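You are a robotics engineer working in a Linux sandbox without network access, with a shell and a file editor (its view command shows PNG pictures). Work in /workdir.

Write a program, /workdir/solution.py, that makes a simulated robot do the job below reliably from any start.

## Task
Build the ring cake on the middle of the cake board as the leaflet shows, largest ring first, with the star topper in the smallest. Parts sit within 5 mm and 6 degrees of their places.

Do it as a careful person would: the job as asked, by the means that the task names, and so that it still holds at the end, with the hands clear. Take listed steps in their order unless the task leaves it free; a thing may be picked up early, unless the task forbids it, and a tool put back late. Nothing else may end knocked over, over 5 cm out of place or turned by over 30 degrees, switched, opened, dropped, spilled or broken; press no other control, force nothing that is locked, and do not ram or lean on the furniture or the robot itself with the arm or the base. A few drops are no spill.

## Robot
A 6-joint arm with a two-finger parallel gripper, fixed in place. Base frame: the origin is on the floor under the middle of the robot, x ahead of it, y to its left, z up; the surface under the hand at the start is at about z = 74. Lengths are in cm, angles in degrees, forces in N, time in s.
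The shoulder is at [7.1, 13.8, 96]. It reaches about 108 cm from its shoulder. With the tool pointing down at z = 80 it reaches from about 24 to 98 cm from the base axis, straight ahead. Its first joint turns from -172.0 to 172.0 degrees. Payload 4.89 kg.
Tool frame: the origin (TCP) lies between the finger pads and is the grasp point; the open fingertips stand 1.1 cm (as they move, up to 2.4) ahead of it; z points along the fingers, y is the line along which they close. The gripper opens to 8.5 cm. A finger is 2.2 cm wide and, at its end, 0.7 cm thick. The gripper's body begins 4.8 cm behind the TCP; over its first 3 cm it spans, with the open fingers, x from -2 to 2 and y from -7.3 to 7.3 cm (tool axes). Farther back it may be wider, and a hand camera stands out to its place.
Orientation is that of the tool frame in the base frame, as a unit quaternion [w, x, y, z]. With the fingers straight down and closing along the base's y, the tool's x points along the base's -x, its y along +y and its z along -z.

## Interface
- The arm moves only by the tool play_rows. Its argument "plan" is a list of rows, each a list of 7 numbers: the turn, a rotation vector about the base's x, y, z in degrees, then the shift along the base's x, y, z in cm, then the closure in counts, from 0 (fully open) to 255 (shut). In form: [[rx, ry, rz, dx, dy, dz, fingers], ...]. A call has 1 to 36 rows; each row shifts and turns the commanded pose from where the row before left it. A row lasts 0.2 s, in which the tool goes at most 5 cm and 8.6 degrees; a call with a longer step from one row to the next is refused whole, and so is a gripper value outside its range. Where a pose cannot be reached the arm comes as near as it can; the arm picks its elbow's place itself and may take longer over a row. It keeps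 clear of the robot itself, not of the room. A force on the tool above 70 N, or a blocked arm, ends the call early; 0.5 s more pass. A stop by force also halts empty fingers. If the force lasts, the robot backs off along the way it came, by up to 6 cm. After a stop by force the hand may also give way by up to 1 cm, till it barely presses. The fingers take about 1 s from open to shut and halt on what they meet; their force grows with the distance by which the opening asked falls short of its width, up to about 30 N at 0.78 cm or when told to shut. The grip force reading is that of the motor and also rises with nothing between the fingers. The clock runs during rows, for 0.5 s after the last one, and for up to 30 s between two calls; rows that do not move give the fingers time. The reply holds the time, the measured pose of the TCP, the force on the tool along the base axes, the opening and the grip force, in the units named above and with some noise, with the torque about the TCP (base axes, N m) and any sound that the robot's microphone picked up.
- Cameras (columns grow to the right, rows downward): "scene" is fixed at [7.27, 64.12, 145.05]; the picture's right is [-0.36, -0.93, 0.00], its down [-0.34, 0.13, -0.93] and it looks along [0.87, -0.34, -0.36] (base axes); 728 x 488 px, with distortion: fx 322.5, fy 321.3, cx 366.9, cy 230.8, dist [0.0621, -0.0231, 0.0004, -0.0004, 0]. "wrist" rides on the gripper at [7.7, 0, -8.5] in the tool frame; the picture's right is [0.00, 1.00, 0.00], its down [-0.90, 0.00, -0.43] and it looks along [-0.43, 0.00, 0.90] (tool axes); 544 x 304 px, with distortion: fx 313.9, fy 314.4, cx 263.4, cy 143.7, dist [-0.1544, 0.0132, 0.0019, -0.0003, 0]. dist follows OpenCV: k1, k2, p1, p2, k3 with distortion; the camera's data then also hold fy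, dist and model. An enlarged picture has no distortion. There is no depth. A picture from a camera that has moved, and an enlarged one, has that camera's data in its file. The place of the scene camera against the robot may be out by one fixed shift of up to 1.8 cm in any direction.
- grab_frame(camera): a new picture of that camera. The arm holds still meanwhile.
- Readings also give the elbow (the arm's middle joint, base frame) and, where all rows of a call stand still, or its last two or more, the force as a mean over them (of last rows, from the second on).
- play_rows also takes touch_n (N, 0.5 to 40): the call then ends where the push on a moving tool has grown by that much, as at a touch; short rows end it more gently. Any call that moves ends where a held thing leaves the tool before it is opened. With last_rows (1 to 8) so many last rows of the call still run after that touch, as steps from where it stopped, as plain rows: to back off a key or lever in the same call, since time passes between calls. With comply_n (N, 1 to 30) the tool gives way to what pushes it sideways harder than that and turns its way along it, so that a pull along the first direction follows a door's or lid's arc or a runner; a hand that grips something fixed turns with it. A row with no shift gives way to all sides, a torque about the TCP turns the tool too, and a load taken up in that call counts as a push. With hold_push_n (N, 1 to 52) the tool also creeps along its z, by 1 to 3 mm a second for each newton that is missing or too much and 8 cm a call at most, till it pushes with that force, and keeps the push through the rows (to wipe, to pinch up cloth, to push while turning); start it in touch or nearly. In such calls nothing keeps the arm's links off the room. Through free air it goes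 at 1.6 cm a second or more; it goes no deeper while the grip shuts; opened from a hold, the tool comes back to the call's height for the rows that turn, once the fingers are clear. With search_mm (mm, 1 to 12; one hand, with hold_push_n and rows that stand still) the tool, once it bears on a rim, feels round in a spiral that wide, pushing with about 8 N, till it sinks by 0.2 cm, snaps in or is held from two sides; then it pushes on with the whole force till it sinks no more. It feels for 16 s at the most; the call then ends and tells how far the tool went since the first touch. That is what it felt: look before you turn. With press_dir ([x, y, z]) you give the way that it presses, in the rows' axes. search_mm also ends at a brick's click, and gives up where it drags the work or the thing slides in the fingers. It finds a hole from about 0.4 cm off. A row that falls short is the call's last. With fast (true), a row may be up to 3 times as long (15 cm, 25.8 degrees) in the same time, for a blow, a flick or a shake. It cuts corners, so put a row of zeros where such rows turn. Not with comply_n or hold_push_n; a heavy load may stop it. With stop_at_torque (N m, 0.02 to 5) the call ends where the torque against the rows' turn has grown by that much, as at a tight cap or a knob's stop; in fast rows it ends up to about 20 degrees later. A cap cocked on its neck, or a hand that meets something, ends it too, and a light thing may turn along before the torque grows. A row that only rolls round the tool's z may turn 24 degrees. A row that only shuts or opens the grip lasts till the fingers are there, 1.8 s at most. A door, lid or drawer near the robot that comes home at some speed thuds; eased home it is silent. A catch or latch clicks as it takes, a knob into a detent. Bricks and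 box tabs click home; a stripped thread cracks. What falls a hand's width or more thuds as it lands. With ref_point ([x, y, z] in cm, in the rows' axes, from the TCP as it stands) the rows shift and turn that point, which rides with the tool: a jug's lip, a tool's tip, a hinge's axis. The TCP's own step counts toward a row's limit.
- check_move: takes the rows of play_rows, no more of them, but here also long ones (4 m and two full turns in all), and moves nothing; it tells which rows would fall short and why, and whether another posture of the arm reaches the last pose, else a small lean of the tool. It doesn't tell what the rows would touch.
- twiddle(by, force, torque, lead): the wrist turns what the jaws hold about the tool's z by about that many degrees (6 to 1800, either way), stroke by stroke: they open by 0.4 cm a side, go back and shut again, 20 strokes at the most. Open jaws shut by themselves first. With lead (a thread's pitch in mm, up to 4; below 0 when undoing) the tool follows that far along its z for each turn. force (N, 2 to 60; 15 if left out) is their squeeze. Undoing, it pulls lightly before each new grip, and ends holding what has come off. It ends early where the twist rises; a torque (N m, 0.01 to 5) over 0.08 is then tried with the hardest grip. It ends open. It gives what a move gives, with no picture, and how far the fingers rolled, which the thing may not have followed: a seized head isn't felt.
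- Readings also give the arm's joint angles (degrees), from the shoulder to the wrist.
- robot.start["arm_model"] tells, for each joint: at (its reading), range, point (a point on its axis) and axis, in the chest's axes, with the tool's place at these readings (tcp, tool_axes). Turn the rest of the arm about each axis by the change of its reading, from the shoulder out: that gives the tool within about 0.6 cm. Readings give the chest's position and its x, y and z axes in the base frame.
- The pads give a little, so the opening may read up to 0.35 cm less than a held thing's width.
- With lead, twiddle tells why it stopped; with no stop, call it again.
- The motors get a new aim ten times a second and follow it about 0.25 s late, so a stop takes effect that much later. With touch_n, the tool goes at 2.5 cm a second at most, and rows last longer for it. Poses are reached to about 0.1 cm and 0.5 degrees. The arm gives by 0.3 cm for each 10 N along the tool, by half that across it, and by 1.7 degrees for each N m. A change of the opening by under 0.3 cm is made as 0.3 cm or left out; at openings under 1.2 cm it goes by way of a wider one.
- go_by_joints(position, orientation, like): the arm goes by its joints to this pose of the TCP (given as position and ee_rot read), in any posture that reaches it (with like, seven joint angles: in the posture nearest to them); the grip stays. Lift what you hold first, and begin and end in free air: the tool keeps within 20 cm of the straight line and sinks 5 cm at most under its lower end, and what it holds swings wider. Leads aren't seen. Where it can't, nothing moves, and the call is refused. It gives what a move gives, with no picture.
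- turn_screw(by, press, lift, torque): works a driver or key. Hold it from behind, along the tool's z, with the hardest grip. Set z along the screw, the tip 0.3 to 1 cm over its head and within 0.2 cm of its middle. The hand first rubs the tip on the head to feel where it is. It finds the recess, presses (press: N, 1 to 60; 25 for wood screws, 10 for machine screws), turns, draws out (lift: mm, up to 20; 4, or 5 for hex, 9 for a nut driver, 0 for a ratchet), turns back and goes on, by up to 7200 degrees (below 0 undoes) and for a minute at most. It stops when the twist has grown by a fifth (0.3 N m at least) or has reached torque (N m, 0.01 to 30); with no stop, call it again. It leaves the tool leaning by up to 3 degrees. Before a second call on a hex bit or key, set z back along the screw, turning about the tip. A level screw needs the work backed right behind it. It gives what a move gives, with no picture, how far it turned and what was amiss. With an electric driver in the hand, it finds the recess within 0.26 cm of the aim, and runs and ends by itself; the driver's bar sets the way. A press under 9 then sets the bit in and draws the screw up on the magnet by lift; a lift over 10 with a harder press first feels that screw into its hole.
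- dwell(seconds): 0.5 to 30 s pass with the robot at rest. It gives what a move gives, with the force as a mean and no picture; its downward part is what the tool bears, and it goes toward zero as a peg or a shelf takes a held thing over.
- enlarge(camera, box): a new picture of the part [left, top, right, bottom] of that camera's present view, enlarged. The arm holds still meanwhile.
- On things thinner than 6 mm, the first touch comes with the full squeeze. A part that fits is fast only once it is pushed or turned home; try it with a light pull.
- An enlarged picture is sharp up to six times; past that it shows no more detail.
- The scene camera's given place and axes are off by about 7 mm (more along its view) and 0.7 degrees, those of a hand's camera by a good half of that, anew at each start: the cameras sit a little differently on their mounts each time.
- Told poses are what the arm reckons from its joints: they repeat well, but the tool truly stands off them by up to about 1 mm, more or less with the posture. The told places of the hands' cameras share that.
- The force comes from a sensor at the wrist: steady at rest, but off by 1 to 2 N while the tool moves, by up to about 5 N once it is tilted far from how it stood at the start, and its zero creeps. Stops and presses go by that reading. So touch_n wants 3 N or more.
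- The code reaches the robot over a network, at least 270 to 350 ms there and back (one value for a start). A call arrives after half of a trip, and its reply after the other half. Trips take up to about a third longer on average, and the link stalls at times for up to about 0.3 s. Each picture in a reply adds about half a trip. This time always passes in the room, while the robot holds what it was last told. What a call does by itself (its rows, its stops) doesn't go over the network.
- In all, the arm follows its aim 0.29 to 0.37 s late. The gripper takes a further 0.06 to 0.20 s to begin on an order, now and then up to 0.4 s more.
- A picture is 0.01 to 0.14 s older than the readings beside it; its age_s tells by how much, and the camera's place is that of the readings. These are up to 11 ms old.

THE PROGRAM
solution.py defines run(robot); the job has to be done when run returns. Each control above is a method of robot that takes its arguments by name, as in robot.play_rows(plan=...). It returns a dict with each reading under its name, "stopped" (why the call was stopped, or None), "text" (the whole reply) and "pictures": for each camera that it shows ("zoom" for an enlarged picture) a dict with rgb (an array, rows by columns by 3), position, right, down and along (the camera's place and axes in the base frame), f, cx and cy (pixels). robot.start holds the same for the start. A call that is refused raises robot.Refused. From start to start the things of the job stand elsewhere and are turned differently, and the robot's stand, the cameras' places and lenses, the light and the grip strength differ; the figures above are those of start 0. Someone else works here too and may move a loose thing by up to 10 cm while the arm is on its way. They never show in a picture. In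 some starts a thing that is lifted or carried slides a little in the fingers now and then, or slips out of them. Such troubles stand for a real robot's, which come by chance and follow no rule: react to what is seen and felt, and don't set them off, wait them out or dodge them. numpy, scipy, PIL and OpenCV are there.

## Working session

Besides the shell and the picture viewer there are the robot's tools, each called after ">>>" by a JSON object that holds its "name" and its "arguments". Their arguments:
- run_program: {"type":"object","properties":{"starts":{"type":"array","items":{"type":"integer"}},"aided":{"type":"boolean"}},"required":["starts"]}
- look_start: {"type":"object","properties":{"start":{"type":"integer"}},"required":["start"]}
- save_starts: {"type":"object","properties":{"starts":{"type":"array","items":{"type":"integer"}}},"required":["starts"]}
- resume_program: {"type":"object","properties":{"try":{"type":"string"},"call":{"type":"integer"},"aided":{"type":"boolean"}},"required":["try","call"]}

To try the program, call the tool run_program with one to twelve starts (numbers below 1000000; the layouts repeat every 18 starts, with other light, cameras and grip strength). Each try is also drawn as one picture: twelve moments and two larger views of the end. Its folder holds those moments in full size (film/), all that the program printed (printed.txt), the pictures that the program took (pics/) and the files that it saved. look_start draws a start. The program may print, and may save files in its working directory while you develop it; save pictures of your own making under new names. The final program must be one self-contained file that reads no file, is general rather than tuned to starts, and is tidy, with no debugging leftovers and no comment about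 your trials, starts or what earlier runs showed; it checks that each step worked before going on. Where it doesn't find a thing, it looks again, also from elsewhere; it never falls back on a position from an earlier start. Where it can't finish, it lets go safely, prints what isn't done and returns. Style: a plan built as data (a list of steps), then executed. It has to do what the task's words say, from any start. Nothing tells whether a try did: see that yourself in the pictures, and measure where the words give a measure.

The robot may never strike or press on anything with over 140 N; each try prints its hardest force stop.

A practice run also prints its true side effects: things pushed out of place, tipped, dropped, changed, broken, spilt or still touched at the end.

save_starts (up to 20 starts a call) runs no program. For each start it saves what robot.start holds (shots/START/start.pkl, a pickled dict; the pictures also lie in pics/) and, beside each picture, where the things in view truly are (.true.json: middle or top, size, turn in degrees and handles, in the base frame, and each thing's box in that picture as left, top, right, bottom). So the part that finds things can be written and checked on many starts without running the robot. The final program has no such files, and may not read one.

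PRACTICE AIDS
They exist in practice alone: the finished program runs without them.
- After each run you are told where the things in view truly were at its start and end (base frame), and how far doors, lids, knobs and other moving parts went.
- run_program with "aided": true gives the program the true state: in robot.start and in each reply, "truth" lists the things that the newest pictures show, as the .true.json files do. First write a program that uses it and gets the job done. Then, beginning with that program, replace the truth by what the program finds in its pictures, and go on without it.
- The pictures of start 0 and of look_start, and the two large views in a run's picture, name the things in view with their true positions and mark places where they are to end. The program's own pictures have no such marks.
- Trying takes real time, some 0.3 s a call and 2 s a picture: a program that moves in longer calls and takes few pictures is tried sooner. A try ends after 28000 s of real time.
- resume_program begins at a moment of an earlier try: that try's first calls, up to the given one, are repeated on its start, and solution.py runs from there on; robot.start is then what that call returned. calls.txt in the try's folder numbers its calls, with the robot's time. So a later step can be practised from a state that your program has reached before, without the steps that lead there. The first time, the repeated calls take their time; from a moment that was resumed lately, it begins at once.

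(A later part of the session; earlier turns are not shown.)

```bash
cd /workdir && cat src/b_vision.py
```

```text
# ---------------------------------------------------------------- pictures

def disc(radius):
    return cv2.getStructuringElement(cv2.MORPH_ELLIPSE, (2 * int(radius + 0.5) + 1,) * 2)


def sample(image, pixels, order=1):
    return map_coordinates(np.asarray(image, np.float32), [pixels[..., 1], pixels[..., 0]], order=order)


class View:
    """A picture with its camera; colours are log ratios against the board's white."""

    def __init__(self, picture, tool=None, opening=0.0, mount=np.zeros(6), white=(1.0, 1.0, 0.91)):
        self.told_axes = np.array([picture[name] for name in ("right", "down", "along")], float).T
        self.told_origin = np.array(picture["position"], float)
        self.matrix = np.array([[picture["f"], 0, picture["cx"]], [0, picture.get("fy", picture["f"]), picture["cy"]], [0, 0, 1.0]])
        self.dist = np.array(picture.get("dist", np.zeros(5)), float)
        self.colour = cv2.GaussianBlur(np.asarray(picture["rgb"], np.float32), (0, 0), 0.7) + 4
        self.tool = tool or Pose()
        self.set_mount(mount)
        self.set_white(white)
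        self.clear = np.ones(self.colour.shape[:2], np.uint8)
        if tool:
            for box in finger_boxes(opening):
                corners = self.pixels(tool.apply(list(itertools.product(*box))))
                cv2.fillConvexPoly(self.clear, cv2.convexHull(corners.astype(np.int32)), 0)
            self.clear = cv2.erode(self.clear, disc(self.matrix[0, 0] / 90))

    def set_mount(self, mount):
        """Corrects the camera's told place by a shift and a turn in the tool's axes."""
        self.origin = self.told_origin + self.tool.turn.apply(mount[:3])
        self.axes = Rotation.from_rotvec(self.tool.turn.apply(mount[3:6]), degrees=True).as_matrix() @ self.told_axes

    def set_white(self, white):
        red, self.light, blue = np.moveaxis(np.log(self.colour / np.float32(white)), 2, 0)
        self.warm, self.yellow = red - self.light, self.light - blue

    def dough(self, near):
        """Positive on almond dough, with the lines of icing closed over."""
        score = np.minimum(1.5 * (self.warm - 0.06), self.yellow - 0.3)
        return cv2.morphologyEx(score, cv2.MORPH_CLOSE, disc(0.14 * self.scale(near) + 0.5))

    def table(self):
        return np.minimum(-0.11 - self.warm, 0.35 - abs(self.yellow - 0.1))

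    def gold(self):
        return np.minimum(0.5 * (self.yellow - 0.6), 0.3 * self.yellow - self.warm + 0.03)

    def chocolate(self):
        return np.minimum.reduce([0.42 - abs(self.warm - 0.33), 0.6 - self.yellow, 0.5 * (-0.95 - self.light)])

    def pixels(self, points):
        local = (points - self.origin) @ self.axes
        x, y = np.moveaxis(local[..., :2] / np.maximum(local[..., 2:], 0.1), -1, 0)
        k1, k2, p1, p2, k3 = self.dist
        r = np.minimum(x * x + y * y, 2.2)
        gain = 1 + r * (k1 + r * (k2 + r * k3))
        u = x * gain + 2 * p1 * x * y + p2 * (r + 2 * x * x)
        v = y * gain + p1 * (r + 2 * y * y) + 2 * p2 * x * y
        return np.stack([u, v], -1) * np.diag(self.matrix)[:2] + self.matrix[:2, 2]

    def rays(self, pixels):
        """Unit rays through the pixels, in the camera's axes."""
        if not len(pixels):
            return np.zeros((0, 3))
        stop = (cv2.TERM_CRITERIA_COUNT, 20, 0)
        flat = cv2.undistortPointsIter(np.asarray(pixels, float).reshape(-1, 1, 2), self.matrix, self.dist, None, None, stop)[:, 0]
        return unit(np.c_[flat, np.ones(len(flat))])

    def scale(self, point):
        """Pixels to the cm at that point."""
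        return self.matrix[0, 0] / max((point - self.origin) @ self.axes[:, 2], 5.0)

    def outline(self, score):
        """Subpixel points where score falls through zero, with their outward normals."""
        height, width = score.shape
        found = []
        for dy, dx in ((0, 1), (1, 0)):
            a, b = score[:height - dy, :width - dx], score[dy:, dx:]
            v, u = np.nonzero((a > 0) != (b > 0))
            part = a[v, u] / (a[v, u] - b[v, u])
            found.append(np.c_[u + part * dx, v + part * dy])
        points = np.vstack(found)
        points = points[((points > 3) & (points < (width - 4, height - 4))).all(1) & (sample(self.clear, points, 0) > 0)]
        slopes = np.gradient(cv2.GaussianBlur(np.tanh(score * 8), (0, 0), 1.2))[::-1]
        return points, -unit(np.stack([sample(slope, points) for slope in slopes], 1) + 1e-9)

    def covered(self, clouds, margin):
        """The pixels that these things take up."""
        mask = np.zeros_like(self.clear)
        for cloud in clouds:
            pixels = np.round(self.pixels(cloud)).astype(int)
            u, v = pixels[((pixels >= 0) & (pixels < mask.shape[::-1])).all(1)].T
            marks = np.zeros_like(mask)
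            marks[v, u] = 1
            mask |= cv2.dilate(marks, disc(margin * self.scale(cloud.mean(0))))
        return mask > 0


class Chart:
    """A square of the table top, cut into cells."""

    def __init__(self, middle, half, pitch=0.25):
        steps = np.arange(-half, half, pitch)
        self.xy = np.stack(np.meshgrid(steps, steps, indexing="ij"), -1) + middle[:2]
        self.pitch = pitch

    def cells(self, points):
        index = np.round((points[..., :2] - self.xy[0, 0]) / self.pitch).astype(int)
        return tuple(np.moveaxis(np.clip(index, 0, len(self.xy) - 1), -1, 0))

    def mosaic(self, views, images, z):
        """The mean of the images over each cell at height z, and the number of views that show it."""
        points = np.dstack([self.xy, np.full(self.xy.shape[:2], z)])
        total = count = 0
        for view, image in zip(views, images):
            pixels = view.pixels(points)
            seen = sample(view.clear, pixels, 0)
            total, count = total + seen * sample(image, pixels), count + seen
        return total / np.maximum(count, 1), count

    def band(self, image, inner, outer):
        """The mean of the image between two radii round each cell."""
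        steps = np.arange(-np.ceil(outer / self.pitch), np.ceil(outer / self.pitch) + 1) * self.pitch
        radii = np.hypot(steps, steps[:, None])
        kernel = ((radii >= inner) & (radii <= outer)).astype(np.float32)
        return cv2.filter2D(image.astype(np.float32), -1, kernel / kernel.sum(), borderType=cv2.BORDER_CONSTANT)

    def peak(self, score, z):
        cell = np.unravel_index(score.argmax(), score.shape)
        return np.r_[self.xy[cell], z], score[cell]


def softened(gaps, scale):
    return np.sign(gaps) * scale * np.sqrt(np.log1p((gaps / scale) ** 2))


# ---------------------------------------------------------------- finding the board

def spot_board(views, chart, z, taken=0.0):
    """Finds a white disc on green, leaving out the middle that the cake has taken; None if there is none."""
    light, count = chart.mosaic(views, [np.log(view.colour[..., 2]) for view in views], z)
    warm = np.clip(chart.mosaic(views, [view.warm for view in views], z)[0], -0.4, 0.1)
    seen, top, around = count > 0, (taken, 7.7), (9.0, 10.5)

    def mean(image, radii):
        return chart.band(image * seen, *radii) / np.maximum(chart.band(seen, *radii), 0.01)

    spread = np.sqrt(abs(mean(light ** 2, top) - mean(light, top) ** 2))
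    score = np.minimum(mean(light, top) - mean(light, around), 8 * (mean(warm, top) - mean(warm, around))) - 1.5 * spread
    middle, best = chart.peak(score * (chart.band(seen, *top) > 0.4) * (chart.band(seen, *around) > 0.3), z)
    return middle if best > 0.2 else None


def board_edge(view, middle, gate):
    """Rays along the edge where the board's white top meets its red rim."""
    pitch = 0.02
    radii = BOARD_RADIUS + np.arange(-gate - 0.6, gate + 0.6, pitch)
    spokes = view.pixels(middle + circle(120)[:, None] * radii[:, None])
    span = int(np.clip(3.2 / view.scale(middle) / pitch, 8, len(radii) - 4))
    profiles = (sample(image, spokes) for image in (view.colour[..., 1], view.warm, view.yellow, view.clear))
    found = []
    for pixels, green, warm, yellow, clear in zip(spokes, *profiles):
        white = (abs(warm) < 0.1) & (abs(yellow) < 0.15) & (clear > 0.99)
        rim = (yellow < 0.25) & (clear > 0.99)
        drop = (green[:-span] - green[span:]) / (green[:-span] + 6) * white[:-span] * rim[span:]
        start = drop.argmax()
        if drop[start] > 0.25:
            fall = np.maximum(-np.diff(green[start:start + span + 1]), 0) ** 2
            found.append(np.average((pixels[start:start + span] + pixels[start + 1:start + span + 1]) / 2, 0, fall))
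    return view.rays(found)


def board_gaps(view, rays, middle):
    rays = rays @ view.axes.T
    hits = view.origin + rays * ((middle[2] - view.origin[2]) / rays[:, 2:])
    return np.linalg.norm(hits - middle, axis=1) - BOARD_RADIUS


def fit_board(views, guess, gate=2.0):
    """The middle of the board's top and each view's rays along its edge; the middle is None if it isn't there."""
    middle = np.array(guess, float)
    for reach in (gate, 0.6):
        edges = [board_edge(view, middle, reach) for view in views]
        if sum(map(len, edges)) < 25:
            return None, edges
        fit = least_squares(lambda xy: np.concatenate([board_gaps(view, rays, np.r_[xy, guess[2]]) for view, rays in zip(views, edges)]),
                            middle[:2], loss="cauchy", f_scale=reach / 8)
        middle[:2] = fit.x
    return middle if (abs(fit.fun) < 0.3).sum() >= 25 else None, edges


def fit_mount(views, board):
    """How the wrist camera sits on its mount, from the board's edge in several views; None if they disagree."""
    edges = [fit_board([view], board)[1][0] for view in views]

    def residuals(q):
        for view in views:
            view.set_mount(q)
        gaps = [board_gaps(view, rays, np.r_[q[6:8], board[2]]) - q[8] / view.scale(board) for view, rays in zip(views, edges)]
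        return np.concatenate(gaps + [0.03 * q[:6]])

    fit = least_squares(residuals, np.r_[np.zeros(6), board[:2], 0], loss="soft_l1", f_scale=0.03)
    agree = np.percentile(abs(fit.fun), 85) < 0.1 and sum(len(rays) > 40 for rays in edges) >= 4
    return fit.x[:6] if agree else None


# ---------------------------------------------------------------- finding the rings

STATIONS = circle(60)


def ring_gaps(origin, rays, ring, size):
    """How far each ray passes outside a ring's dough, and at which of its stations."""
    frame, radius = ring.turn.as_matrix(), RING_RADII[size]
    start, rays = (origin - ring.at) @ frame, rays @ frame
    core = radius * STATIONS - start
    square = (core ** 2).sum(1) - (rays @ core.T) ** 2
    station = square.argmin(1)
    a, b, c = (square[np.arange(len(rays)), (station + step) % len(STATIONS)] for step in (-1, 0, 1))
    angle = (station + (a - c) / (2 * (a + c - 2 * b) + 1e-12)) * 2 * np.pi / len(STATIONS)
    spoke = np.c_[np.cos(angle), np.sin(angle), 0 * angle]
    core = radius * spoke - start
    miss = rays * (rays * core).sum(1, keepdims=True) - core
    miss = np.c_[(miss * spoke).sum(1), miss[:, 2]]
    length = np.linalg.norm(miss, axis=1) + 1e-9
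    return length - (miss @ RING_SECTION.T).max(1) / length, station


def fit_ring(views, size, guess, play, gate=0.8, others=None, held=False):
    """Fits a ring to the dough's outline and tells how much of its round was seen.

    play is how far it may be off along its x, y, z and about its x, y; others are rings whose outlines don't count.
    A held ring is squashed a little along the line on which the fingers close.
    """
    edges = []
    for view in views:
        points, normals = view.outline(view.dough(guess.at))
        rays, outside = (view.rays(points + step * view.scale(guess.at) * normals) @ view.axes.T for step in (0, 0.1))
        keep = np.linalg.norm(np.cross(rays, guess.at - view.origin), axis=1) < RING_RADII[size] + 1.5 + gate
        for other_size, other in (others or {}).items():
            keep[keep] = abs(ring_gaps(view.origin, rays[keep], other, other_size)[0]) > 0.12
        stride = 1 + keep.sum() * len(views) // 1000
        edges.append((view, rays[keep][::stride], outside[keep][::stride]))

    def gaps(q, view, rays):
        across = view.tool.turn.apply([0, 1, 0])
        unsquash = np.eye(3) + held * (0.04 + q[6]) * np.outer(across, across)
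        origin = view.tool.at + unsquash @ (view.origin - view.tool.at)
        lengths, stations = ring_gaps(origin, unit(rays @ unsquash), guess.nudged(np.r_[q[:5], 0]), size)
        return lengths - q[5], stations

    q, spread = np.zeros(7), np.r_[play, 0.05, 0.02]
    for reach in (gate, gate / 2, 0.25, 0.15):
        chosen = []
        for view, rays, outside in edges:
            gap = gaps(q, view, rays)[0]
            chosen.append((view, rays[(abs(gap) < reach) & (gaps(q, view, outside)[0] - gap > 0.06)]))
        count = sum(len(rays) for _, rays in chosen)
        if count < 25:
            return guess, 0.0
        q = least_squares(lambda q: np.r_[softened(np.concatenate([gaps(q, *edge)[0] for edge in chosen]), reach / 3) * 137 / count ** 0.5, q / spread],
                          q, x_scale=[1, 1, 1, 10, 10, 1, 0.2], max_nfev=12, ftol=1e-3).x
    arcs = {arc for edge in chosen for gap, stations in [gaps(q, *edge)] for arc in stations[abs(gap) < 0.1] // 2}
    return guess.nudged(np.r_[q[:5], 0]), 2 * len(arcs) / len(STATIONS)


def spot_rings(views, chart, z, sizes):
    """Finds the rings of these sizes that lie flat, with their middles at height z."""
    dough = chart.mosaic(views, [view.dough(np.r_[chart.xy.mean((0, 1)), z]) > 0 for view in views], z)[0]
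    bare = chart.mosaic(views, [view.warm < 0.06 for view in views], z)[0]
    scores = {}
    for size in sizes:
        radius = RING_RADII[size]
        hole, around = chart.band(bare, radius - 1.8, radius - 1.2), chart.band(bare, radius + 1.3, radius + 1.8)
        scores[size] = chart.band(dough, radius - 0.6, radius + 0.7) + 0.5 * (hole + around) - 1
    found = {}
    while scores:
        size = max(scores, key=lambda size: scores[size].max())
        middle, score = chart.peak(scores.pop(size), z)
        if score > 0.5:
            found[size] = Pose(middle)
            for other in scores.values():
                other[np.linalg.norm(chart.xy - middle[:2], axis=2) < RING_RADII[size]] = 0
    return found


# ---------------------------------------------------------------- finding the topper

def spot_topper(views, chart, table):
    """Finds a gold star over a chocolate body; None if there is none."""
    body = chart.mosaic(views, [view.chocolate() > 0.12 for view in views], table + BODY_HEIGHT)[0]
    star = chart.mosaic(views, [cv2.dilate(view.gold(), disc(2)) > 0 for view in views], table + STAR_HEIGHT)[0]
    foot, score = chart.peak(chart.band(body, 0, 1.2) * chart.band(star, 0, 0.4), table)
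    return Pose(foot) if score > 0.25 else None


def fit_topper(views, guess, play, gate=0.8):
    """Fits the topper to the outlines of its body and its star.

    Tells how much of the body's round was seen and what share of the gold's outline the star explains.
    """
    directions = circle(32)[:, :2].T
    edges = []
    for view in views:
        for score, parts in ((view.chocolate(), BODY_PARTS), (view.gold(), STAR_PARTS)):
            middle = guess.apply(parts[0].mean(0))
            scale = view.scale(middle)
            points, normals = view.outline(cv2.morphologyEx(score, cv2.MORPH_OPEN, disc(0.05 * scale)))
            keep = np.linalg.norm(points - view.pixels(middle), axis=1) < (2.8 + gate) * scale
            if parts is BODY_PARTS:
                keep &= sample(cv2.dilate(view.gold(), disc(0.15 * scale)), points) < 0
            keep = np.flatnonzero(keep)[::1 + keep.sum() // 300]
            edges.append((view, parts, scale, points[keep] @ directions, normals[keep] @ directions))

    def placed(q):
        return guess * Pose(4 * UP).nudged(q) * Pose(-4 * UP)

    def gaps(pose, view, parts, scale, reaches, facings):
        """How far each point lies outside the pieces, and which way the nearest side faces."""
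        support = (view.pixels(pose.apply(parts.reshape(-1, 3))) @ directions).reshape(*parts.shape[:2], -1).max(1)
        beyond = (reaches[:, None] - support) / scale
        beyond = beyond[np.arange(len(beyond)), beyond.max(2).argmin(1)]
        return beyond.max(1), beyond.argmax(1)

    def matched(pose, edge, reach):
        gap, side = gaps(pose, *edge)
        good = (abs(gap) < reach) & (edge[4][np.arange(len(side)), side] > (0.85 if edge[1] is BODY_PARTS else 0))
        return (*edge[:3], edge[3][good], edge[4][good])

    def residuals(q):
        pose = placed(q)
        lengths = np.concatenate([gaps(pose, *edge)[0] for edge in chosen])
        return np.r_[softened(lengths, reach / 3) * 100 / len(lengths) ** 0.5, q / play]

    q = np.zeros(6)
    for reach in (gate, gate / 2, 0.25, 0.15):
        chosen = [matched(placed(q), edge, reach) for edge in edges]
        if sum(len(edge[3]) for edge in chosen) < 25:
            return guess, 0.0, 0.0
        q = least_squares(residuals, q, x_scale=[1, 1, 1, 10, 10, 20], max_nfev=15, ftol=1e-3).x
    chosen = [matched(placed(q), edge, 0.12) for edge in edges]
    body = np.mean([len(set(gaps(placed(q), *edge)[1])) / 32 for edge in chosen[::2]])
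    star = sum(len(edge[3]) for edge in chosen[1::2]) / (25 + sum(len(edge[3]) for edge in edges[1::2]))
    return placed(q), body, star


# ---------------------------------------------------------------- the rest of the table

def table_front(views, chart, z, heading):
    """The direction straight across the table's front edge, near the given heading."""
    green, count = chart.mosaic(views, [view.table() > 0 for view in views], z)
    top = cv2.morphologyEx((green > 0.5).astype(np.uint8), cv2.MORPH_OPEN, disc(2))
    edge = chart.xy[(top > 0) & (cv2.dilate(((top == 0) & (count > 0)).astype(np.uint8), disc(1)) > 0)]

    def straightness(angle):
        across = edge @ about("z", angle).apply([1, 0, 0])[:2]
        return np.histogram(across, np.arange(across.min(), np.median(across), 0.5))[0].max(initial=0)

    return max(heading + np.arange(-35, 35, 0.5), key=straightness)


def clutter_heights(views, chart, z, known):
    """How high unknown things may stand on each cell: up to where some view sees bare table behind them."""
    free = [(cv2.erode(view.table(), disc(1)) > 0) | view.covered(known, 0.6) for view in views]
    green = chart.mosaic(views, [view.table() > 0 for view in views], z)[0] > 0.5
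    green = cv2.morphologyEx(green.astype(np.uint8), cv2.MORPH_OPEN, disc(2 / chart.pitch))
    cells = cv2.fillConvexPoly(np.zeros_like(green), cv2.convexHull(cv2.findNonZero(green)), 1) > 0
    heights = np.full(cells.shape, z, np.float32)
    levels = np.r_[0.5:8:0.75, 8:29:2]
    for level, above in zip(levels, levels[1:]):
        for view, mask in zip(views, free):
            points = np.c_[chart.xy[cells], np.full(cells.sum(), z + level)]
            cells[cells] = sample(mask * view.clear, view.pixels(points), 0) == 0
        heights[cells] = z + above
    return cv2.morphologyEx(heights, cv2.MORPH_OPEN, disc(0.5 / chart.pitch))
```

```bash
cd /workdir && cat src/c_arm.py src/d_job.py
```

```text
# ---------------------------------------------------------------- the arm

class Arm:
    """Moves the tool and the fingers, and keeps the latest readings."""

    def __init__(self, robot):
        self.robot = robot
        self.shoulder = np.add(robot.start["chest position"], robot.start["arm_model"]["point"][0])
        self.asked = FULL_OPENING
        self.read(robot.start)

    def read(self, reply):
        self.pose = Pose(reply["position"], Rotation.from_quat(np.roll(reply["ee_rot"], -1)))
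        self.opening, self.squeeze = reply["opening"], reply["grasp_force"]

    def slack(self, pose):
        """How much reach the arm has to spare at this pose."""
        wrist = pose.backed(24.2).at - self.shoulder
        ahead = np.sqrt(max(wrist[:2] @ wrist[:2] - 13.4 ** 2, 0)) - 10
        return 82 - np.hypot(ahead, wrist[2])

    def within_reach(self, pose):
        inward = unit((self.shoulder - pose.at) * (1, 1, 0))
        for _ in range(100):
            if self.slack(pose) > 0.7:
                break
            pose = pose.shifted(0.5 * inward)
        return pose

    def swing(self, pose):
        """How far the hand is turned from the way that the arm points."""
        return wrap(pose.yaw - bearing(pose.at - self.shoulder))

    def between(self, start, goal, pace, turning=7.0):
        """Poses in even steps from start to goal; the hand never turns through the wrist's stop."""
        yaws = np.array([bearing(pose.at - self.shoulder) + self.swing(pose) for pose in (start, goal)])
        leans = [about("z", -yaw) * pose.turn for yaw, pose in zip(yaws, (start, goal))]
        spin, bend = yaws[1] - yaws[0], (leans[1] * leans[0].inv()).as_rotvec()
        count = int(max(start.distance(goal) / pace, (abs(spin) + np.degrees(np.linalg.norm(bend))) / turning)) + 1
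        return [Pose(start.at + part * (goal.at - start.at), about("z", yaws[0] + part * spin) * Rotation.from_rotvec(part * bend) * leans[0])
                for part in np.linspace(0, 1, count + 1)]

    def row(self, turn=(0, 0, 0), shift=(0, 0, 0)):
        return [float(value) for value in (*turn, *shift, np.clip(255 * (1 - self.asked / FULL_OPENING), 0, 255))]

    def play(self, rows, **guard):
        """Plays the rows; tells whether a touch ended them."""
        for first in range(0, len(rows), 36):
            reply = self.robot.play_rows(plan=rows[first:first + 36], **guard)
            self.read(reply)
            if reply["stopped"]:
                if guard and "as much as was asked" in reply["stopped"]:
                    return True
                raise Mishap(reply["stopped"])
        return False

    def follow(self, path, pace=3.0, **guard):
        """Goes through the poses, resting a moment at sharp corners."""
        rows, last, way = [], self.pose, np.zeros(3)
        for goal in path:
            if last.distance(goal) > 0.02:
                before, way = way, unit(goal.at - last.at)
                rows += [self.row()] * int(before.any() and before @ way < 0.7)
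            steps = self.between(last, goal, pace)
            for a, b in zip(steps, steps[1:]):
                turn = (b.turn * a.turn.inv()).as_rotvec(degrees=True)
                rows.append(self.row(turn.round(4), b.at - a.at))
            last = goal
        return self.play(rows, **guard)

    def shift(self, shift, pace=1.0):
        self.follow([self.pose.shifted(shift)], pace)

    def feel(self, shift, pace=0.12):
        """Moves slowly until something is touched; tells whether it was."""
        return self.follow([self.pose.shifted(shift)], pace, touch_n=3.0)

    def set_opening(self, *openings):
        rows = []
        for self.asked in openings:
            rows += [self.row()] * 2
        self.play(rows)

    def pinch(self, width, force, stiffness):
        """Closes in small steps until a soft thing of about that width is held with about that force."""
        for _ in range(4):
            aim = width - force / stiffness
            self.set_opening(*[aim + 0.36 * step for step in (4, 3, 2, 1) if aim + 0.36 * step < max(self.opening - 0.3, aim + 0.8)], aim)
            if 0.8 * force < self.squeeze < 1.7 * force:
                return
            width = aim + self.squeeze / stiffness if self.squeeze > 1 else width - 0.2
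        if self.squeeze < 0.5 * force:
            raise Mishap("the fingers found nothing to hold")

    def holds(self):
        return self.squeeze > 1.2 and self.opening > 0.2


# ---------------------------------------------------------------- the job

HOVER = 3.0
TIP_GAP = 0.17  # between the fingertips and what a ring rests on
TOPPER = "topper"

# Viewpoints: cm ahead of and left of the board's middle, cm above it, and the hand's turn.
MOUNT_VIEWS = ((-5, 0, 15, 0), (0, 0, 23, 80), (0, 0, 23, -80), (-18, -16, 30, 0), (-18, 16, 30, 0))
SURVEY_VIEWS = ((-22, 26, 31, 0), (-5, 26, 31, 0), (-5, 0, 31, 0), (-5, -26, 31, 0), (-22, -26, 31, 0), (-22, 0, 31, 0))
SEARCH_BEARINGS = (0, -30, -60, -90, 30, 60, 90)


def thing_cloud(name):
    return TOPPER_CLOUD if name == TOPPER else ring_cloud(name)


def ring_holds(size):
    """Ways to hold a ring, as tool poses in its frame: by its wall, or across it if the jaws span it."""
    width = RING_WIDTHS[size]
    sides = (0,) if width > 3 else (-RING_RADII[size], RING_RADII[size])
    for yaw, side, lean in itertools.product(range(0, 360, 15), sides, (0, -10, 10, -20, 20)):
        height = TIP_GAP - RING_HEIGHT / 2 + 1.1 * abs(np.sin(np.radians(lean)))
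        yield Pose(turn=about("z", yaw)) * Pose((0, side, height), DOWN * about("y", lean)).backed(fingertip_reach(width))


def topper_holds():
    """Ways to hold the topper by the faces of its star."""
    for yaw, lean in itertools.product((0, 180), (0, -15, 15, -30, 30)):
        yield Pose((STAR_HEIGHT - 1.1) * UP, about("z", yaw) * DOWN * about("y", lean)).backed(fingertip_reach(STAR_THICKNESS))


class Baker:
    """Keeps what is known of the table, and carries out the steps of the plan."""

    def __init__(self, robot):
        self.robot, self.arm = robot, Arm(robot)
        self.mount, self.white, self.stiffness = np.zeros(6), (1.0, 1.0, 0.91), None
        self.board = self.heading = self.chart = self.clutter = None
        self.things = {}  # poses of the rings, by size, and of the topper
        self.built = 0  # rings that sit in their places
        self.held = None  # name and pose in the tool's frame
        self.taken_at = None
        self.failed_grasps = []

    # ------------------------------------------------------------ looking

    @property
    def table(self):
        return TABLE_GUESS if self.board is None else self.board[2] - BOARD_HEIGHT

    def seat(self, size):
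        return self.board + (size + 0.5) * RING_HEIGHT * UP

    def look(self, near=None, half=4.0):
        """A picture from the wrist camera, enlarged round a point if one is given."""
        picture = self.robot.grab_frame(camera="wrist")["pictures"]["wrist"]
        view = View(picture, self.arm.pose, self.arm.opening, self.mount, self.white)
        if near is None:
            return view
        size = np.array(view.clear.shape[::-1])
        span = np.minimum(half * view.scale(near), size / 2)
        middle = np.clip(view.pixels(near), span, size - span)
        picture = self.robot.enlarge(camera="wrist", box=[int(edge) for edge in (*(middle - span), *(middle + span))])["pictures"]["zoom"]
        return View(picture, self.arm.pose, self.arm.opening, self.mount, self.white)

    def tour(self, viewpoints):
        views = []
        for ahead, left, above, turn in viewpoints:
            self.travel(Pose(self.board, about("z", self.heading)) * Pose((ahead, left, above), about("z", turn) * DOWN), exact=False)
            views.append(self.look())
        return views

    def views_round(self, point, above, beyond, turns=(70, -70), zoom=None):
        """Pictures of a point from several sides, with the hand that far above and beyond it."""
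        facing = bearing(point - self.arm.shoulder)
        views = []
        for turn in sorted(turns, reverse=bool(self.arm.swing(self.arm.pose) > 0)):
            self.travel(Pose(point, about("z", facing + turn)) * Pose((beyond, 0, above), DOWN), exact=False)
            views.append(self.look(point, zoom) if zoom else self.look())
        return views

    def locate_board(self, views, reach=14):
        """Brings the board's place up to date; tells whether it was seen."""
        taken = 6.8 if self.built or self.held or self.things else 0.0
        middle = fit_board(views, self.board)[0]
        if middle is None:
            rough = spot_board(views, Chart(self.board, reach + 11), self.board[2], taken)
            middle = None if rough is None else fit_board(views, rough)[0]
        if middle is None:
            return False
        if np.linalg.norm(middle - self.board) > 0.4:
            for size in range(self.built):
                self.things[size] = self.things[size].shifted(middle - self.board)
        self.board = middle
        return True

    def measure_ring(self, size, views, guess, gate=0.8):
        """The ring's pose, level on the table, the board or the cake unless it is seen to lean; None if it isn't there."""
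        others = {name: pose for name, pose in self.things.items() if name not in (size, TOPPER)}
        fits = []
        rest = min((self.table + RING_HEIGHT / 2, self.seat(self.built)[2]), key=lambda z: abs(z - guess.at[2]))
        for start, play, bonus in ((Pose((*guess.at[:2], rest)), (1, 1, 0.03, 0.3, 0.3), 0.12), (guess, (1, 1, 0.7, 10, 10), 0)):
            ring, seen = fit_ring(views, size, start, play, gate, others)
            fits.append((seen + bonus, seen, ring))
        _, seen, ring = max(fits, key=lambda fit: fit[0])
        return ring if seen >= 0.5 else None

    def measure_topper(self, guess, play):
        views = self.views_round(guess.apply(4 * UP), 10, 0, (40, -40), zoom=4.5)
        topper, body, star = max((fit_topper(views, guess * Pose(turn=about("z", yaw)), play, 1.2) for yaw in range(0, 180, 45)),
                                 key=lambda fit: fit[1] + fit[2])
        if body < 0.4 or star < 0.5:
            self.things.pop(TOPPER, None)
            raise Mishap("the topper is not where it was")
        self.things[TOPPER] = topper
        return topper

    # ------------------------------------------------------------ moving about

    def ground(self, margins, without=None):
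        """Heights of all that stands on the table, widened by each of the margins."""
        heights = self.clutter.copy()
        clouds = [pose.apply(thing_cloud(name)) for name, pose in self.things.items() if name != without]
        points = np.vstack(clouds + [self.board + BOARD_CLOUD])
        np.maximum.at(heights, self.chart.cells(points), points[:, 2])
        return [cv2.dilate(heights, disc(margin / self.chart.pitch)) for margin in margins]

    def travel(self, goal, exact=True):
        """Goes over all that is in the way: low with a load, and high with an empty hand."""
        arm = self.arm
        goal = goal if exact else arm.within_reach(goal)
        path = arm.between(arm.pose, goal, 2.0 if self.held else 4.0)
        cloud = hand_cloud(arm.opening)
        if self.held:
            cloud = np.vstack([cloud, self.held[1].apply(thing_cloud(self.held[0])[::3])])
            lowest = min(arm.pose.at[2], goal.at[2])
        else:
            far = np.linalg.norm((goal.at - arm.pose.at)[:2]) > 5
            lowest = max(arm.pose.at[2], goal.at[2], self.table + 12.5 * far)
        needed = np.full(len(path), lowest)
        if self.clutter is not None:
            ground, = self.ground([1.6])
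            for index, pose in enumerate(path):
                points = pose.apply(cloud)
                height = pose.at[2] + (ground[self.chart.cells(points)] - points[:, 2]).max() + (1.8 if self.held and self.held[0] == TOPPER else 1.2)
                needed[max(index - 1, 0):index + 2] = np.maximum(needed[max(index - 1, 0):index + 2], height)
        heights = np.minimum(np.maximum.accumulate(needed), np.maximum.accumulate(needed[::-1])[::-1])
        path = [arm.within_reach(Pose((*pose.at[:2], z), pose.turn)) for pose, z in zip(path, heights)]
        if not exact and self.clutter is not None:
            points = goal.apply(cloud)
            goal = goal.shifted(max(0, (ground[self.chart.cells(points)] - points[:, 2]).max() + 1.2) * UP)
        arm.follow(path + [arm.within_reach(goal)], 2.0 if self.held else 4.2)

    def choose(self, options, opening, without, extra=lambda tool: 0.0):
        """The tool pose that has the most room round it and suits the arm best."""
        cloud, grounds = hand_cloud(opening), self.ground((0.25, 0.5, 0.75, 1.0, 1.5), without)

        def cost(tool):
            swing, slack = abs(self.arm.swing(tool)), min(self.arm.slack(tool), self.arm.slack(tool.backed(HOVER)))
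            if swing > 135 or slack < 0.8:
                return np.inf
            points = tool.apply(cloud)
            cells = self.chart.cells(points)
            room = sum((points[:, 2] > ground[cells] - 0.05).all() for ground in grounds)
            return (swing / 100) ** 2 + tool.tilt / 5 + max(0, 3 - slack) / 2 - room + extra(tool) if room else np.inf

        best = min(options, key=cost)
        if cost(best) == np.inf:
            raise Mishap("there is no room or reach for the hand")
        return best

    def choose_grasp(self, name, holds, opening):
        def tried(tool):
            return sum(2.0 for other in self.failed_grasps if tool.distance(other) < 2 and (tool.turn * other.turn.inv()).magnitude() < 0.5)

        thing = self.things[name]
        return thing.inv() * self.choose([thing * hold for hold in holds], opening, name, tried)

    def choose_seating(self, seats):
        """The tool pose that puts the held thing into one of these seats."""
        name, in_hand = self.held
        yaw = self.arm.pose.yaw
        return self.choose([seat * in_hand.inv() for seat in seats], self.arm.opening + 1.0, name, lambda tool: abs(wrap(tool.yaw - yaw)) / 120)

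    def reach_in(self, grasp):
        """Lowers the open fingers round a thing."""
        if self.arm.feel(grasp.at - self.arm.pose.at, 0.2) and self.arm.pose.distance(grasp) > 0.25:
            self.failed_grasps.append(grasp)
            raise Mishap("a finger touched something on its way down")

    def lift(self, name, in_hand, height):
        self.held, self.taken_at = (name, in_hand), self.arm.pose
        del self.things[name]
        self.arm.shift(height * UP, 0.6)
        self.check_hold()

    def check_hold(self):
        if not self.arm.holds():
            raise Mishap("it slipped out of the fingers")

    def centre_over(self, point):
        """Shifts the held thing's middle over the point; tells how high above it that is."""
        for _ in range(2):
            miss = (point - (self.arm.pose * self.held[1]).at) * (1, 1, 0)
            if np.linalg.norm(miss) > 0.07:
                self.arm.shift(miss)
        self.check_hold()
        return (self.arm.pose * self.held[1]).at[2] - point[2]

    def lower(self, depth):
        """Lowers the held thing till it rests, expected at that depth; tells how much too early it did."""
        expected = self.arm.pose.at[2] - depth
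        for _ in range(2):
            self.arm.feel((expected - 0.6 - self.arm.pose.at[2]) * UP, 0.1)
            if self.arm.pose.at[2] < expected + 0.35:
                break
        return self.arm.pose.at[2] - expected

    def release(self):
        name, in_hand = self.held
        self.things[name], self.held = self.arm.pose * in_hand, None
        self.arm.set_opening(min(self.arm.opening + (2.5 if name == TOPPER else 1.0), FULL_OPENING))
        self.arm.shift(-(5.0 if name == TOPPER else HOVER) * self.arm.pose.axis)
        self.arm.set_opening(FULL_OPENING if name == TOPPER else self.arm.asked)

    def let_go(self):
        """Puts back what is still held, and lifts the open hand clear."""
        if self.held and self.arm.holds():
            self.travel(self.taken_at.shifted(2 * UP))
            self.lower(self.arm.pose.at[2] - self.taken_at.at[2])
            self.release()
        self.held = None
        if self.arm.squeeze > 1.2:
            self.arm.set_opening(min(self.arm.opening + 1.0, FULL_OPENING))
        self.arm.shift(-2.0 * self.arm.pose.axis)
        self.travel(Pose((*self.arm.pose.at[:2], self.board[2] + 31 if self.board is not None else TABLE_GUESS + 32), self.arm.pose.turn), exact=False)
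        self.arm.set_opening(FULL_OPENING)

    # ------------------------------------------------------------ the steps

    def board_sightings(self):
        """Rough places of the board: from the scene camera, then from a sweep with the wrist camera."""
        z, shoulder = TABLE_GUESS + BOARD_HEIGHT, self.arm.shoulder
        chart = Chart(shoulder, 110, 0.5)
        yield spot_board([View(self.robot.start["pictures"]["scene"])], chart, z)
        for angle, radius in itertools.product(SEARCH_BEARINGS, (45, 68)):
            self.travel(Pose((*shoulder[:2], z), about("z", angle)) * Pose((radius, 0, 34), DOWN), exact=False)
            yield spot_board([self.look()], chart, z)
            yield spot_board([View(self.robot.grab_frame(camera="scene")["pictures"]["scene"])], chart, z)

    def find_board(self):
        for rough in self.board_sightings():
            if rough is None:
                continue
            self.board, self.heading = rough, bearing(rough - self.arm.shoulder)
            view, = self.tour([(-6, 0, 31, 0)])
            middle = spot_board([view], Chart(rough, 25), rough[2])
            if middle is not None:
                around = view.pixels(middle + 10 * circle(90))
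                around = around[sample(view.clear, around, 0) > 0]
                self.white = np.median([sample(plane, around) for plane in np.moveaxis(view.colour, 2, 0)], axis=1) * WHITE_OVER_TABLE
                view.set_white(self.white)
                self.board = middle
                if self.locate_board([view]):
                    return
        self.board = None
        raise Mishap("no cake board is to be seen")

    def calibrate(self):
        """Feels the board's height and the grip's strength, and works out how the wrist camera sits."""
        arm, tip = self.arm, fingertip_reach(0.0)
        if not self.locate_board(self.tour([(-4, 0, 20, 0)])):
            self.find_board()
        touched = self.board
        arm.set_opening(0.0)
        self.stiffness = 1.2 * np.clip(arm.squeeze, 12, 45)
        self.travel(Pose(self.board + (tip + 2.5) * UP, arm.pose.turn))
        heights = []
        for depth in (5.0, 1.0):
            if not arm.feel(-depth * UP, depth / 30):
                raise Mishap("the board was not felt")
            heights.append(arm.pose.at[2] - tip)
            arm.shift(0.5 * UP)
        self.board = np.r_[self.board[:2], heights[-1] + 0.04]
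        arm.shift(3 * UP)
        arm.set_opening(FULL_OPENING)
        views = self.tour(MOUNT_VIEWS)
        mount = fit_mount(views, self.board)
        if mount is None or not self.locate_board(views) or np.linalg.norm((self.board - touched)[:2]) > 4:
            raise Mishap("the board was not seen to stay in place")
        self.mount = mount

    def survey(self):
        """Finds the board, the loose rings, the topper and all that is in the way."""
        views = self.tour(SURVEY_VIEWS)
        if not self.locate_board(views, 25):
            raise Mishap("the cake board is not to be seen")
        self.chart = chart = Chart(self.board, 56)
        self.heading = table_front(views, chart, self.table, bearing(self.board - self.arm.shoulder))
        self.things = {size: self.things[size] for size in range(self.built)}
        for size, guess in spot_rings(views, chart, self.table + RING_HEIGHT / 2, range(self.built, len(RING_RADII))).items():
            ring = self.measure_ring(size, views, guess)
            if ring:
                self.things[size] = ring
        topper = spot_topper(views, chart, self.table)
        if topper:
            self.things[TOPPER] = topper
        known = [pose.apply(thing_cloud(name)) for name, pose in self.things.items()]
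        self.clutter = clutter_heights(views, chart, self.table, known + [self.board + BOARD_CLOUD])

    def inspect_ring(self, size, guess):
        """Measures a ring on the cake against the board."""
        self.arm.set_opening(FULL_OPENING)
        views = self.views_round(self.seat(size), 7.5, 3.5)
        self.locate_board(views)
        ring = self.measure_ring(size, views, guess)
        if ring is None:
            self.things.pop(size, None)
            raise Mishap("the ring is not to be seen")
        self.things[size] = ring

    def take_ring(self, size):
        arm, width = self.arm, RING_WIDTHS[size]
        opening = min(width + (1.3 if size == 4 else 1.7), FULL_OPENING)
        on_cake = np.linalg.norm(self.things[size].at - self.seat(size)) < 1.5
        hold = self.choose_grasp(size, ring_holds(size), opening)
        arm.set_opening(opening)
        self.travel((self.things[size] * hold).backed(HOVER))
        for lowered in (False, True):
            if lowered:
                self.reach_in(self.things[size] * hold)
            if not on_cake:
                ring = self.measure_ring(size, [self.look()], self.things[size])
                if ring is None or ring.distance(self.things[size]) > (0.35 if lowered else 0.8):
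                    raise Mishap("the ring is not where it was")
                self.things[size] = ring
        arm.pinch(width, RING_SQUEEZE[size], self.stiffness)
        in_hand = arm.pose.inv() * self.things[size]
        in_hand.at[1] = hold.inv().at[1]
        self.lift(size, in_hand, 1.0 if on_cake else 2.5)
        if not on_cake:
            others = {name: pose for name, pose in self.things.items() if name != TOPPER}
            ring, seen = fit_ring([self.look()], size, arm.pose * in_hand, (0.3, 0.3, 0.2, 3, 3), others=others, held=True)
            if seen >= 0.5:
                self.held = size, arm.pose.inv() * ring
        return on_cake

    def stack_ring(self, size):
        if size not in self.things:
            self.inspect_ring(size, Pose(self.seat(size)))
        for tolerance in (0.22, 0.22, 0.27, 0.32, 0.4):
            ring = self.things[size]
            if np.linalg.norm(ring.at - self.seat(size)) < tolerance and ring.tilt < 3:
                self.built = size + 1
                return
            if not self.take_ring(size):
                for _ in range(3):
                    seat = self.seat(size)
                    self.travel(self.choose_seating([Pose(seat, about("z", yaw)) for yaw in range(0, 360, 15)]).shifted(1.3 * UP))
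                    if not self.locate_board([self.look()]):
                        raise Mishap("the board is not where it was")
                    if np.linalg.norm(seat - self.seat(size)) < 1:
                        break
            self.lower(self.centre_over(self.seat(size)))
            self.release()
            self.inspect_ring(size, self.things[size])
        raise Mishap("the ring does not stay in its place")

    def measure_held_topper(self):
        guess = self.arm.pose * self.held[1]
        topper, body, _ = fit_topper([self.look(guess.apply(2.5 * UP), 3.2)], guess, (0.6, 0.1, 0.6, 0.7, 2.5, 0.7), 1.0)
        if body >= 0.4:
            self.held = TOPPER, self.arm.pose.inv() * topper

    def take_topper(self):
        arm = self.arm
        hold = self.choose_grasp(TOPPER, topper_holds(), 3.5)
        grasp = self.things[TOPPER] * hold
        self.travel(grasp.backed(5.0))
        view = self.look(self.things[TOPPER].apply(3 * UP))
        topper, body, star = fit_topper([view], self.things[TOPPER], (0.5, 0.5, 0.03, 0.3, 0.3, 3))
        if body < 0.4 or star < 0.4 or topper.distance(self.things[TOPPER]) > 0.5:
            raise Mishap("the topper is not where it was")
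        arm.set_opening(3.5)
        self.reach_in(grasp)
        arm.set_opening(2.0, 1.3, 0.0)
        self.check_hold()
        in_hand = arm.pose.inv() * self.things[TOPPER]
        self.lift(TOPPER, in_hand.shifted((0, -in_hand.apply(STAR_HEIGHT * UP)[1], 0)), 2.0)
        self.measure_held_topper()

    def set_topper(self):
        last = len(RING_RADII) - 1
        if TOPPER not in self.things:
            raise Mishap("the topper is not to be seen")
        self.arm.set_opening(FULL_OPENING)
        self.measure_topper(self.things[TOPPER], (1, 1, 0.03, 0.3, 0.3, 60))
        for tolerance in (0.3, 0.35, 0.4):
            self.take_topper()
            seat = np.r_[self.things[last].at[:2], self.seat(last)[2] + RING_HEIGHT / 2 - PEG_LENGTH]
            seating = self.choose_seating([Pose(seat, about("z", self.heading + side)) for side in (-90, 90)])
            self.travel(seating.shifted((PEG_LENGTH + 1.8) * UP))
            for _ in range(4):
                self.measure_held_topper()
                if self.lower(self.centre_over(seat)) < 0.5:
                    break
                self.arm.shift(1.5 * UP)
            else:
                raise Mishap("the peg does not go into the ring")
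            self.release()
            topper = self.measure_topper(self.things[TOPPER], (1, 1, 0.3, 5, 5, 60))
            if np.linalg.norm((topper.at - self.board)[:2]) < tolerance + 0.1 and abs(topper.at[2] - seat[2]) < 0.4 and topper.tilt < 4.5:
                return
        raise Mishap("the topper does not stand straight in the ring")

    def withdraw(self):
        self.travel(Pose(self.board, about("z", self.heading)) * Pose((-22, 0, 31), DOWN), exact=False)

    def look_afresh(self):
        self.let_go()
        if self.clutter is not None:
            self.survey()


PLAN = [
    ("find the cake board", Baker.find_board, ()),
    ("feel the board and calibrate the camera", Baker.calibrate, ()),
    ("find the rings and the topper", Baker.survey, ()),
    *[(f"stack ring {size + 1}", Baker.stack_ring, (size,)) for size in range(len(RING_RADII))],
    ("set the star topper", Baker.set_topper, ()),
    ("take the hand away", Baker.withdraw, ()),
]
TRIES = 6


def attempt(baker, step, arguments):
    """Tries a step, looking afresh after each mishap; tells what stopped it, or None if it is done."""
    trouble = None
    for _ in range(TRIES):
        try:
            if trouble:
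                baker.look_afresh()
            step(baker, *arguments)
            return None
        except (Mishap, baker.robot.Refused) as mishap:
            trouble = mishap
    return trouble


def run(robot):
    baker = Baker(robot)
    for index, (name, step, arguments) in enumerate(PLAN):
        trouble = attempt(baker, step, arguments)
        if trouble:
            with contextlib.suppress(Mishap, robot.Refused):
                baker.let_go()
            print(f"Could not {name}: {trouble}. Not done: {'; '.join(entry[0] for entry in PLAN[index:])}.")
            return
    print("The ring cake is built.")
```

```bash
cd /workdir && cat dev/tail.py dev/ld.py; cat dev/exp5.py 2>/dev/null
```

```text
# ======== development wrapper ========
import pickle, time, traceback
np.set_printoptions(precision=2, suppress=True, linewidth=200)
Pose.__repr__ = lambda p: 'P(%s y%.0f t%.1f)' % (p.at, wrap(p.yaw), p.tilt)
View.__repr__ = lambda v: 'V'
_DS = [13.2, 11.9, 10.6, 9.3, 8.0, 6.7, 5.4]
class _Rec:
    def __init__(s, robot):
        s.r = robot; s.start = robot.start; s.Refused = robot.Refused; s.calls = []; s.truth = {}; s.clock = 0; s.lines = []; s.depth = 0; s.brief = []
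    def __getattr__(s, name):
        def call(**k):
            r = getattr(s.r, name)(**k); s.calls.append((name, k, r)); s.clock = r.get('clock', s.clock)
            if r.get('stopped') and 'as much as' not in r['stopped'] or r.get('heard') or any('out of reach' in key for key in r): _log('!! %s %s %s' % (r.get('stopped'), r.get('heard'), [key for key in r if 'reach' in key]))
            for t in r.get('truth') or []:
                key = int(np.argmin([abs(d - max(t['size'])) for d in _DS])) if t['name'] == 'almond ring' else t['name']
                old = s.truth.get(key)
                if old is None or np.linalg.norm(np.subtract(old['centre'], t['centre'])) > 0.05 or old.get('tilt') != t.get('tilt'):
                    if old: _log('   truth %s %s yaw %s tilt %s' % (key, t['centre'], t.get('yaw'), t.get('tilt')))
                s.truth[key] = t
            return r
        return call
_R = None
def _log(text):
    _R.lines.append('%3d %5.0f %s%s' % (len(_R.calls), _R.clock, '  ' * _R.depth, text))
def _trace(owner, name, before=False, extra=lambda a: ''):
    f = getattr(owner, name) if owner else globals()[name]
    def g(*a, **k):
        args = [x for x in a[bool(owner):] if isinstance(x, (int, float, str, Pose))]
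        if before: _log('> %s %s' % (name, args))
        _R.depth += before
        try: r = f(*a, **k)
        except Mishap as e:
            if not hasattr(e, 'seen'): e.seen = 1; _log('MISHAP in %s: %s' % (name, e)); _R.brief.append('%s%s@%d:%s' % (name, args[:1] if args and not isinstance(args[0], Pose) else '', len(_R.calls), str(e)[:40]))
            raise
        finally: _R.depth -= before
        if not before or r is not None or extra(a): _log('%s %s -> %s %s' % (name, args, r, extra(a)))
        return r
    setattr(owner, name, g) if owner else globals().__setitem__(name, g)
for _n in 'find_board stack_ring set_topper take_ring take_topper inspect_ring let_go release measure_topper reach_in lift'.split(): _trace(Baker, _n, True)
_trace(Baker, 'calibrate', True, lambda a: '%s %s k=%s' % (a[0].board, a[0].mount, a[0].stiffness))
_trace(Baker, 'survey', True, lambda a: '%s %.1f %s' % (a[0].board, a[0].heading, a[0].things))
_trace(Baker, 'locate_board', False, lambda a: a[0].board)
_trace(Baker, 'measure_held_topper', False, lambda a: a[0].held)
for _n in 'choose lower centre_over'.split(): _trace(Baker, _n)
_trace(Arm, 'pinch', False, lambda a: (a[0].opening, a[0].squeeze))
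for _n in 'fit_ring fit_topper'.split(): _trace(None, _n)
_run = run
def run(robot):
    global _R
    _R = _Rec(robot); t0 = time.time()
    try: _run(_R)
    except Exception:
        _log(traceback.format_exc()); print(traceback.format_exc()[-700:])
    print('takes', sum('> take_' in l for l in _R.lines), _R.brief, '%.0fs' % (time.time() - t0))
    if getattr(robot, 'replay', False) is not True:
        open('log.txt', 'w').write('\n'.join(_R.lines) + '\n'); pickle.dump((robot.start, _R.calls), open('calls.pkl', 'wb'))
import sys, pickle; sys.path.insert(0,'/workdir/dev')
from core import *
np.set_printoptions(precision=2,suppress=True,linewidth=200)
Pose.__repr__ = lambda p: 'P(%s y%.0f t%.1f)' % (p.at, wrap(p.yaw), p.tilt)
DS=[13.2,11.9,10.6,9.3,8.0,6.7,5.4]
def pose(r): return Pose(r['position'],Rotation.from_quat(np.roll(r['ee_rot'],-1)))
def truth(r): return {(int(np.argmin([abs(d-max(t['size'])) for d in DS])) if t['name']=='almond ring' else t['name']):t for t in r.get('truth') or []}
class Log:
    def __init__(s,run):
        s.start,s.calls=pickle.load(open(f'/workdir/runs/{run}/calls.pkl','rb'))
        s.frames=[i+1 for i,(n,k,r) in enumerate(s.calls) if n=='grab_frame' and 'wrist' in r['pictures']]
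        s.mount,s.white=np.zeros(6),(1,1,.91)
        v=s.view(s.frames[0]); m=spot_board([v],Chart(v.tool.at,30),75.2)
        a=v.pixels(m+10*circle(90)); a=a[sample(v.clear,a,0)>0]
        s.white=np.median([sample(p,a) for p in np.moveaxis(v.colour,2,0)],axis=1)*WHITE_OVER_TABLE
        V=[s.view(i) for i in s.frames[2:7]]; s.mount=fit_mount(V,fit_board(V,m)[0]); s.board=fit_board(V,m)[0]
    def view(s,i):
        r=s.state(i); return View(list(s.reply(i)['pictures'].values())[-1],pose(r),r['opening'],s.mount,s.white)
    def reply(s,i): return s.calls[i-1][2]
    def state(s,i): return next((c[2] for c in s.calls[:i][::-1] if 'position' in c[2]),s.start)

def _run(robot):
    arm = Arm(robot)
    def T(r): return {(int(np.argmin([abs(d - max(t['size'])) for d in _DS])) if t['name'] == 'almond ring' else t['name']): t for t in r.get('truth') or []}
    tr = T(robot.start)
    b = Baker(robot); b.arm = arm
    b.find_board(); attempt(b, Baker.calibrate, ()); k = b.stiffness; print('k', round(k))
    def do(f, *a):
        try: f(*a); s = ''
        except Mishap as e: s = '!'
        return '%s%.2f/%.1f' % (s, arm.opening, arm.squeeze)
    def order(*openings):
        rows = []
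        for arm.asked in openings: rows.append(arm.row())
        arm.play(rows)
    def where(size):
        b.look(); c = np.array(_R.truth[size]['centre']); c[2] = b.table + 0.75
        return c
    for size in (5, 4, 3, 2, 1):
        w = (1.85, 1.85, 1.95, 1.95, 2.0, 2.2, 5.25)[size]; side = (*RING_RADII[:5], 2.15, 0)[size]
        c = np.array(tr[size]['centre']); c[2] = b.table + 0.75
        op = w + (0.9 if size == 5 else 1.2); yaw = bearing(c - arm.shoulder)
        def G(c): return Pose(c, about('z', yaw)) * Pose((0, side, TIP_GAP - 0.75), DOWN).backed(fingertip_reach(w))
        arm.set_opening(op); b.travel(G(c).backed(3)); g = G(where(size)); arm.follow([g.backed(3)]); arm.follow([g], 0.5)
        aim = w + 0.05
        for n in range(8):
            rec = []
            for _ in range(12):
                rec.append(do(order, aim + 0.36, aim))
                if arm.squeeze > 0.6: break
                aim -= 0.05
            rec = ['%.2f' % aim] + rec[-2:] + [do(order, aim - 0.3), do(arm.shift, 1.0 * UP, 0.3), do(arm.follow, [g], 0.3)]
            do(order, op); aim += 0.03
            _log('size %d %s' % (size, ' '.join(rec)))
        arm.shift(3 * UP); b.look(); arm.shift(6 * UP)
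```

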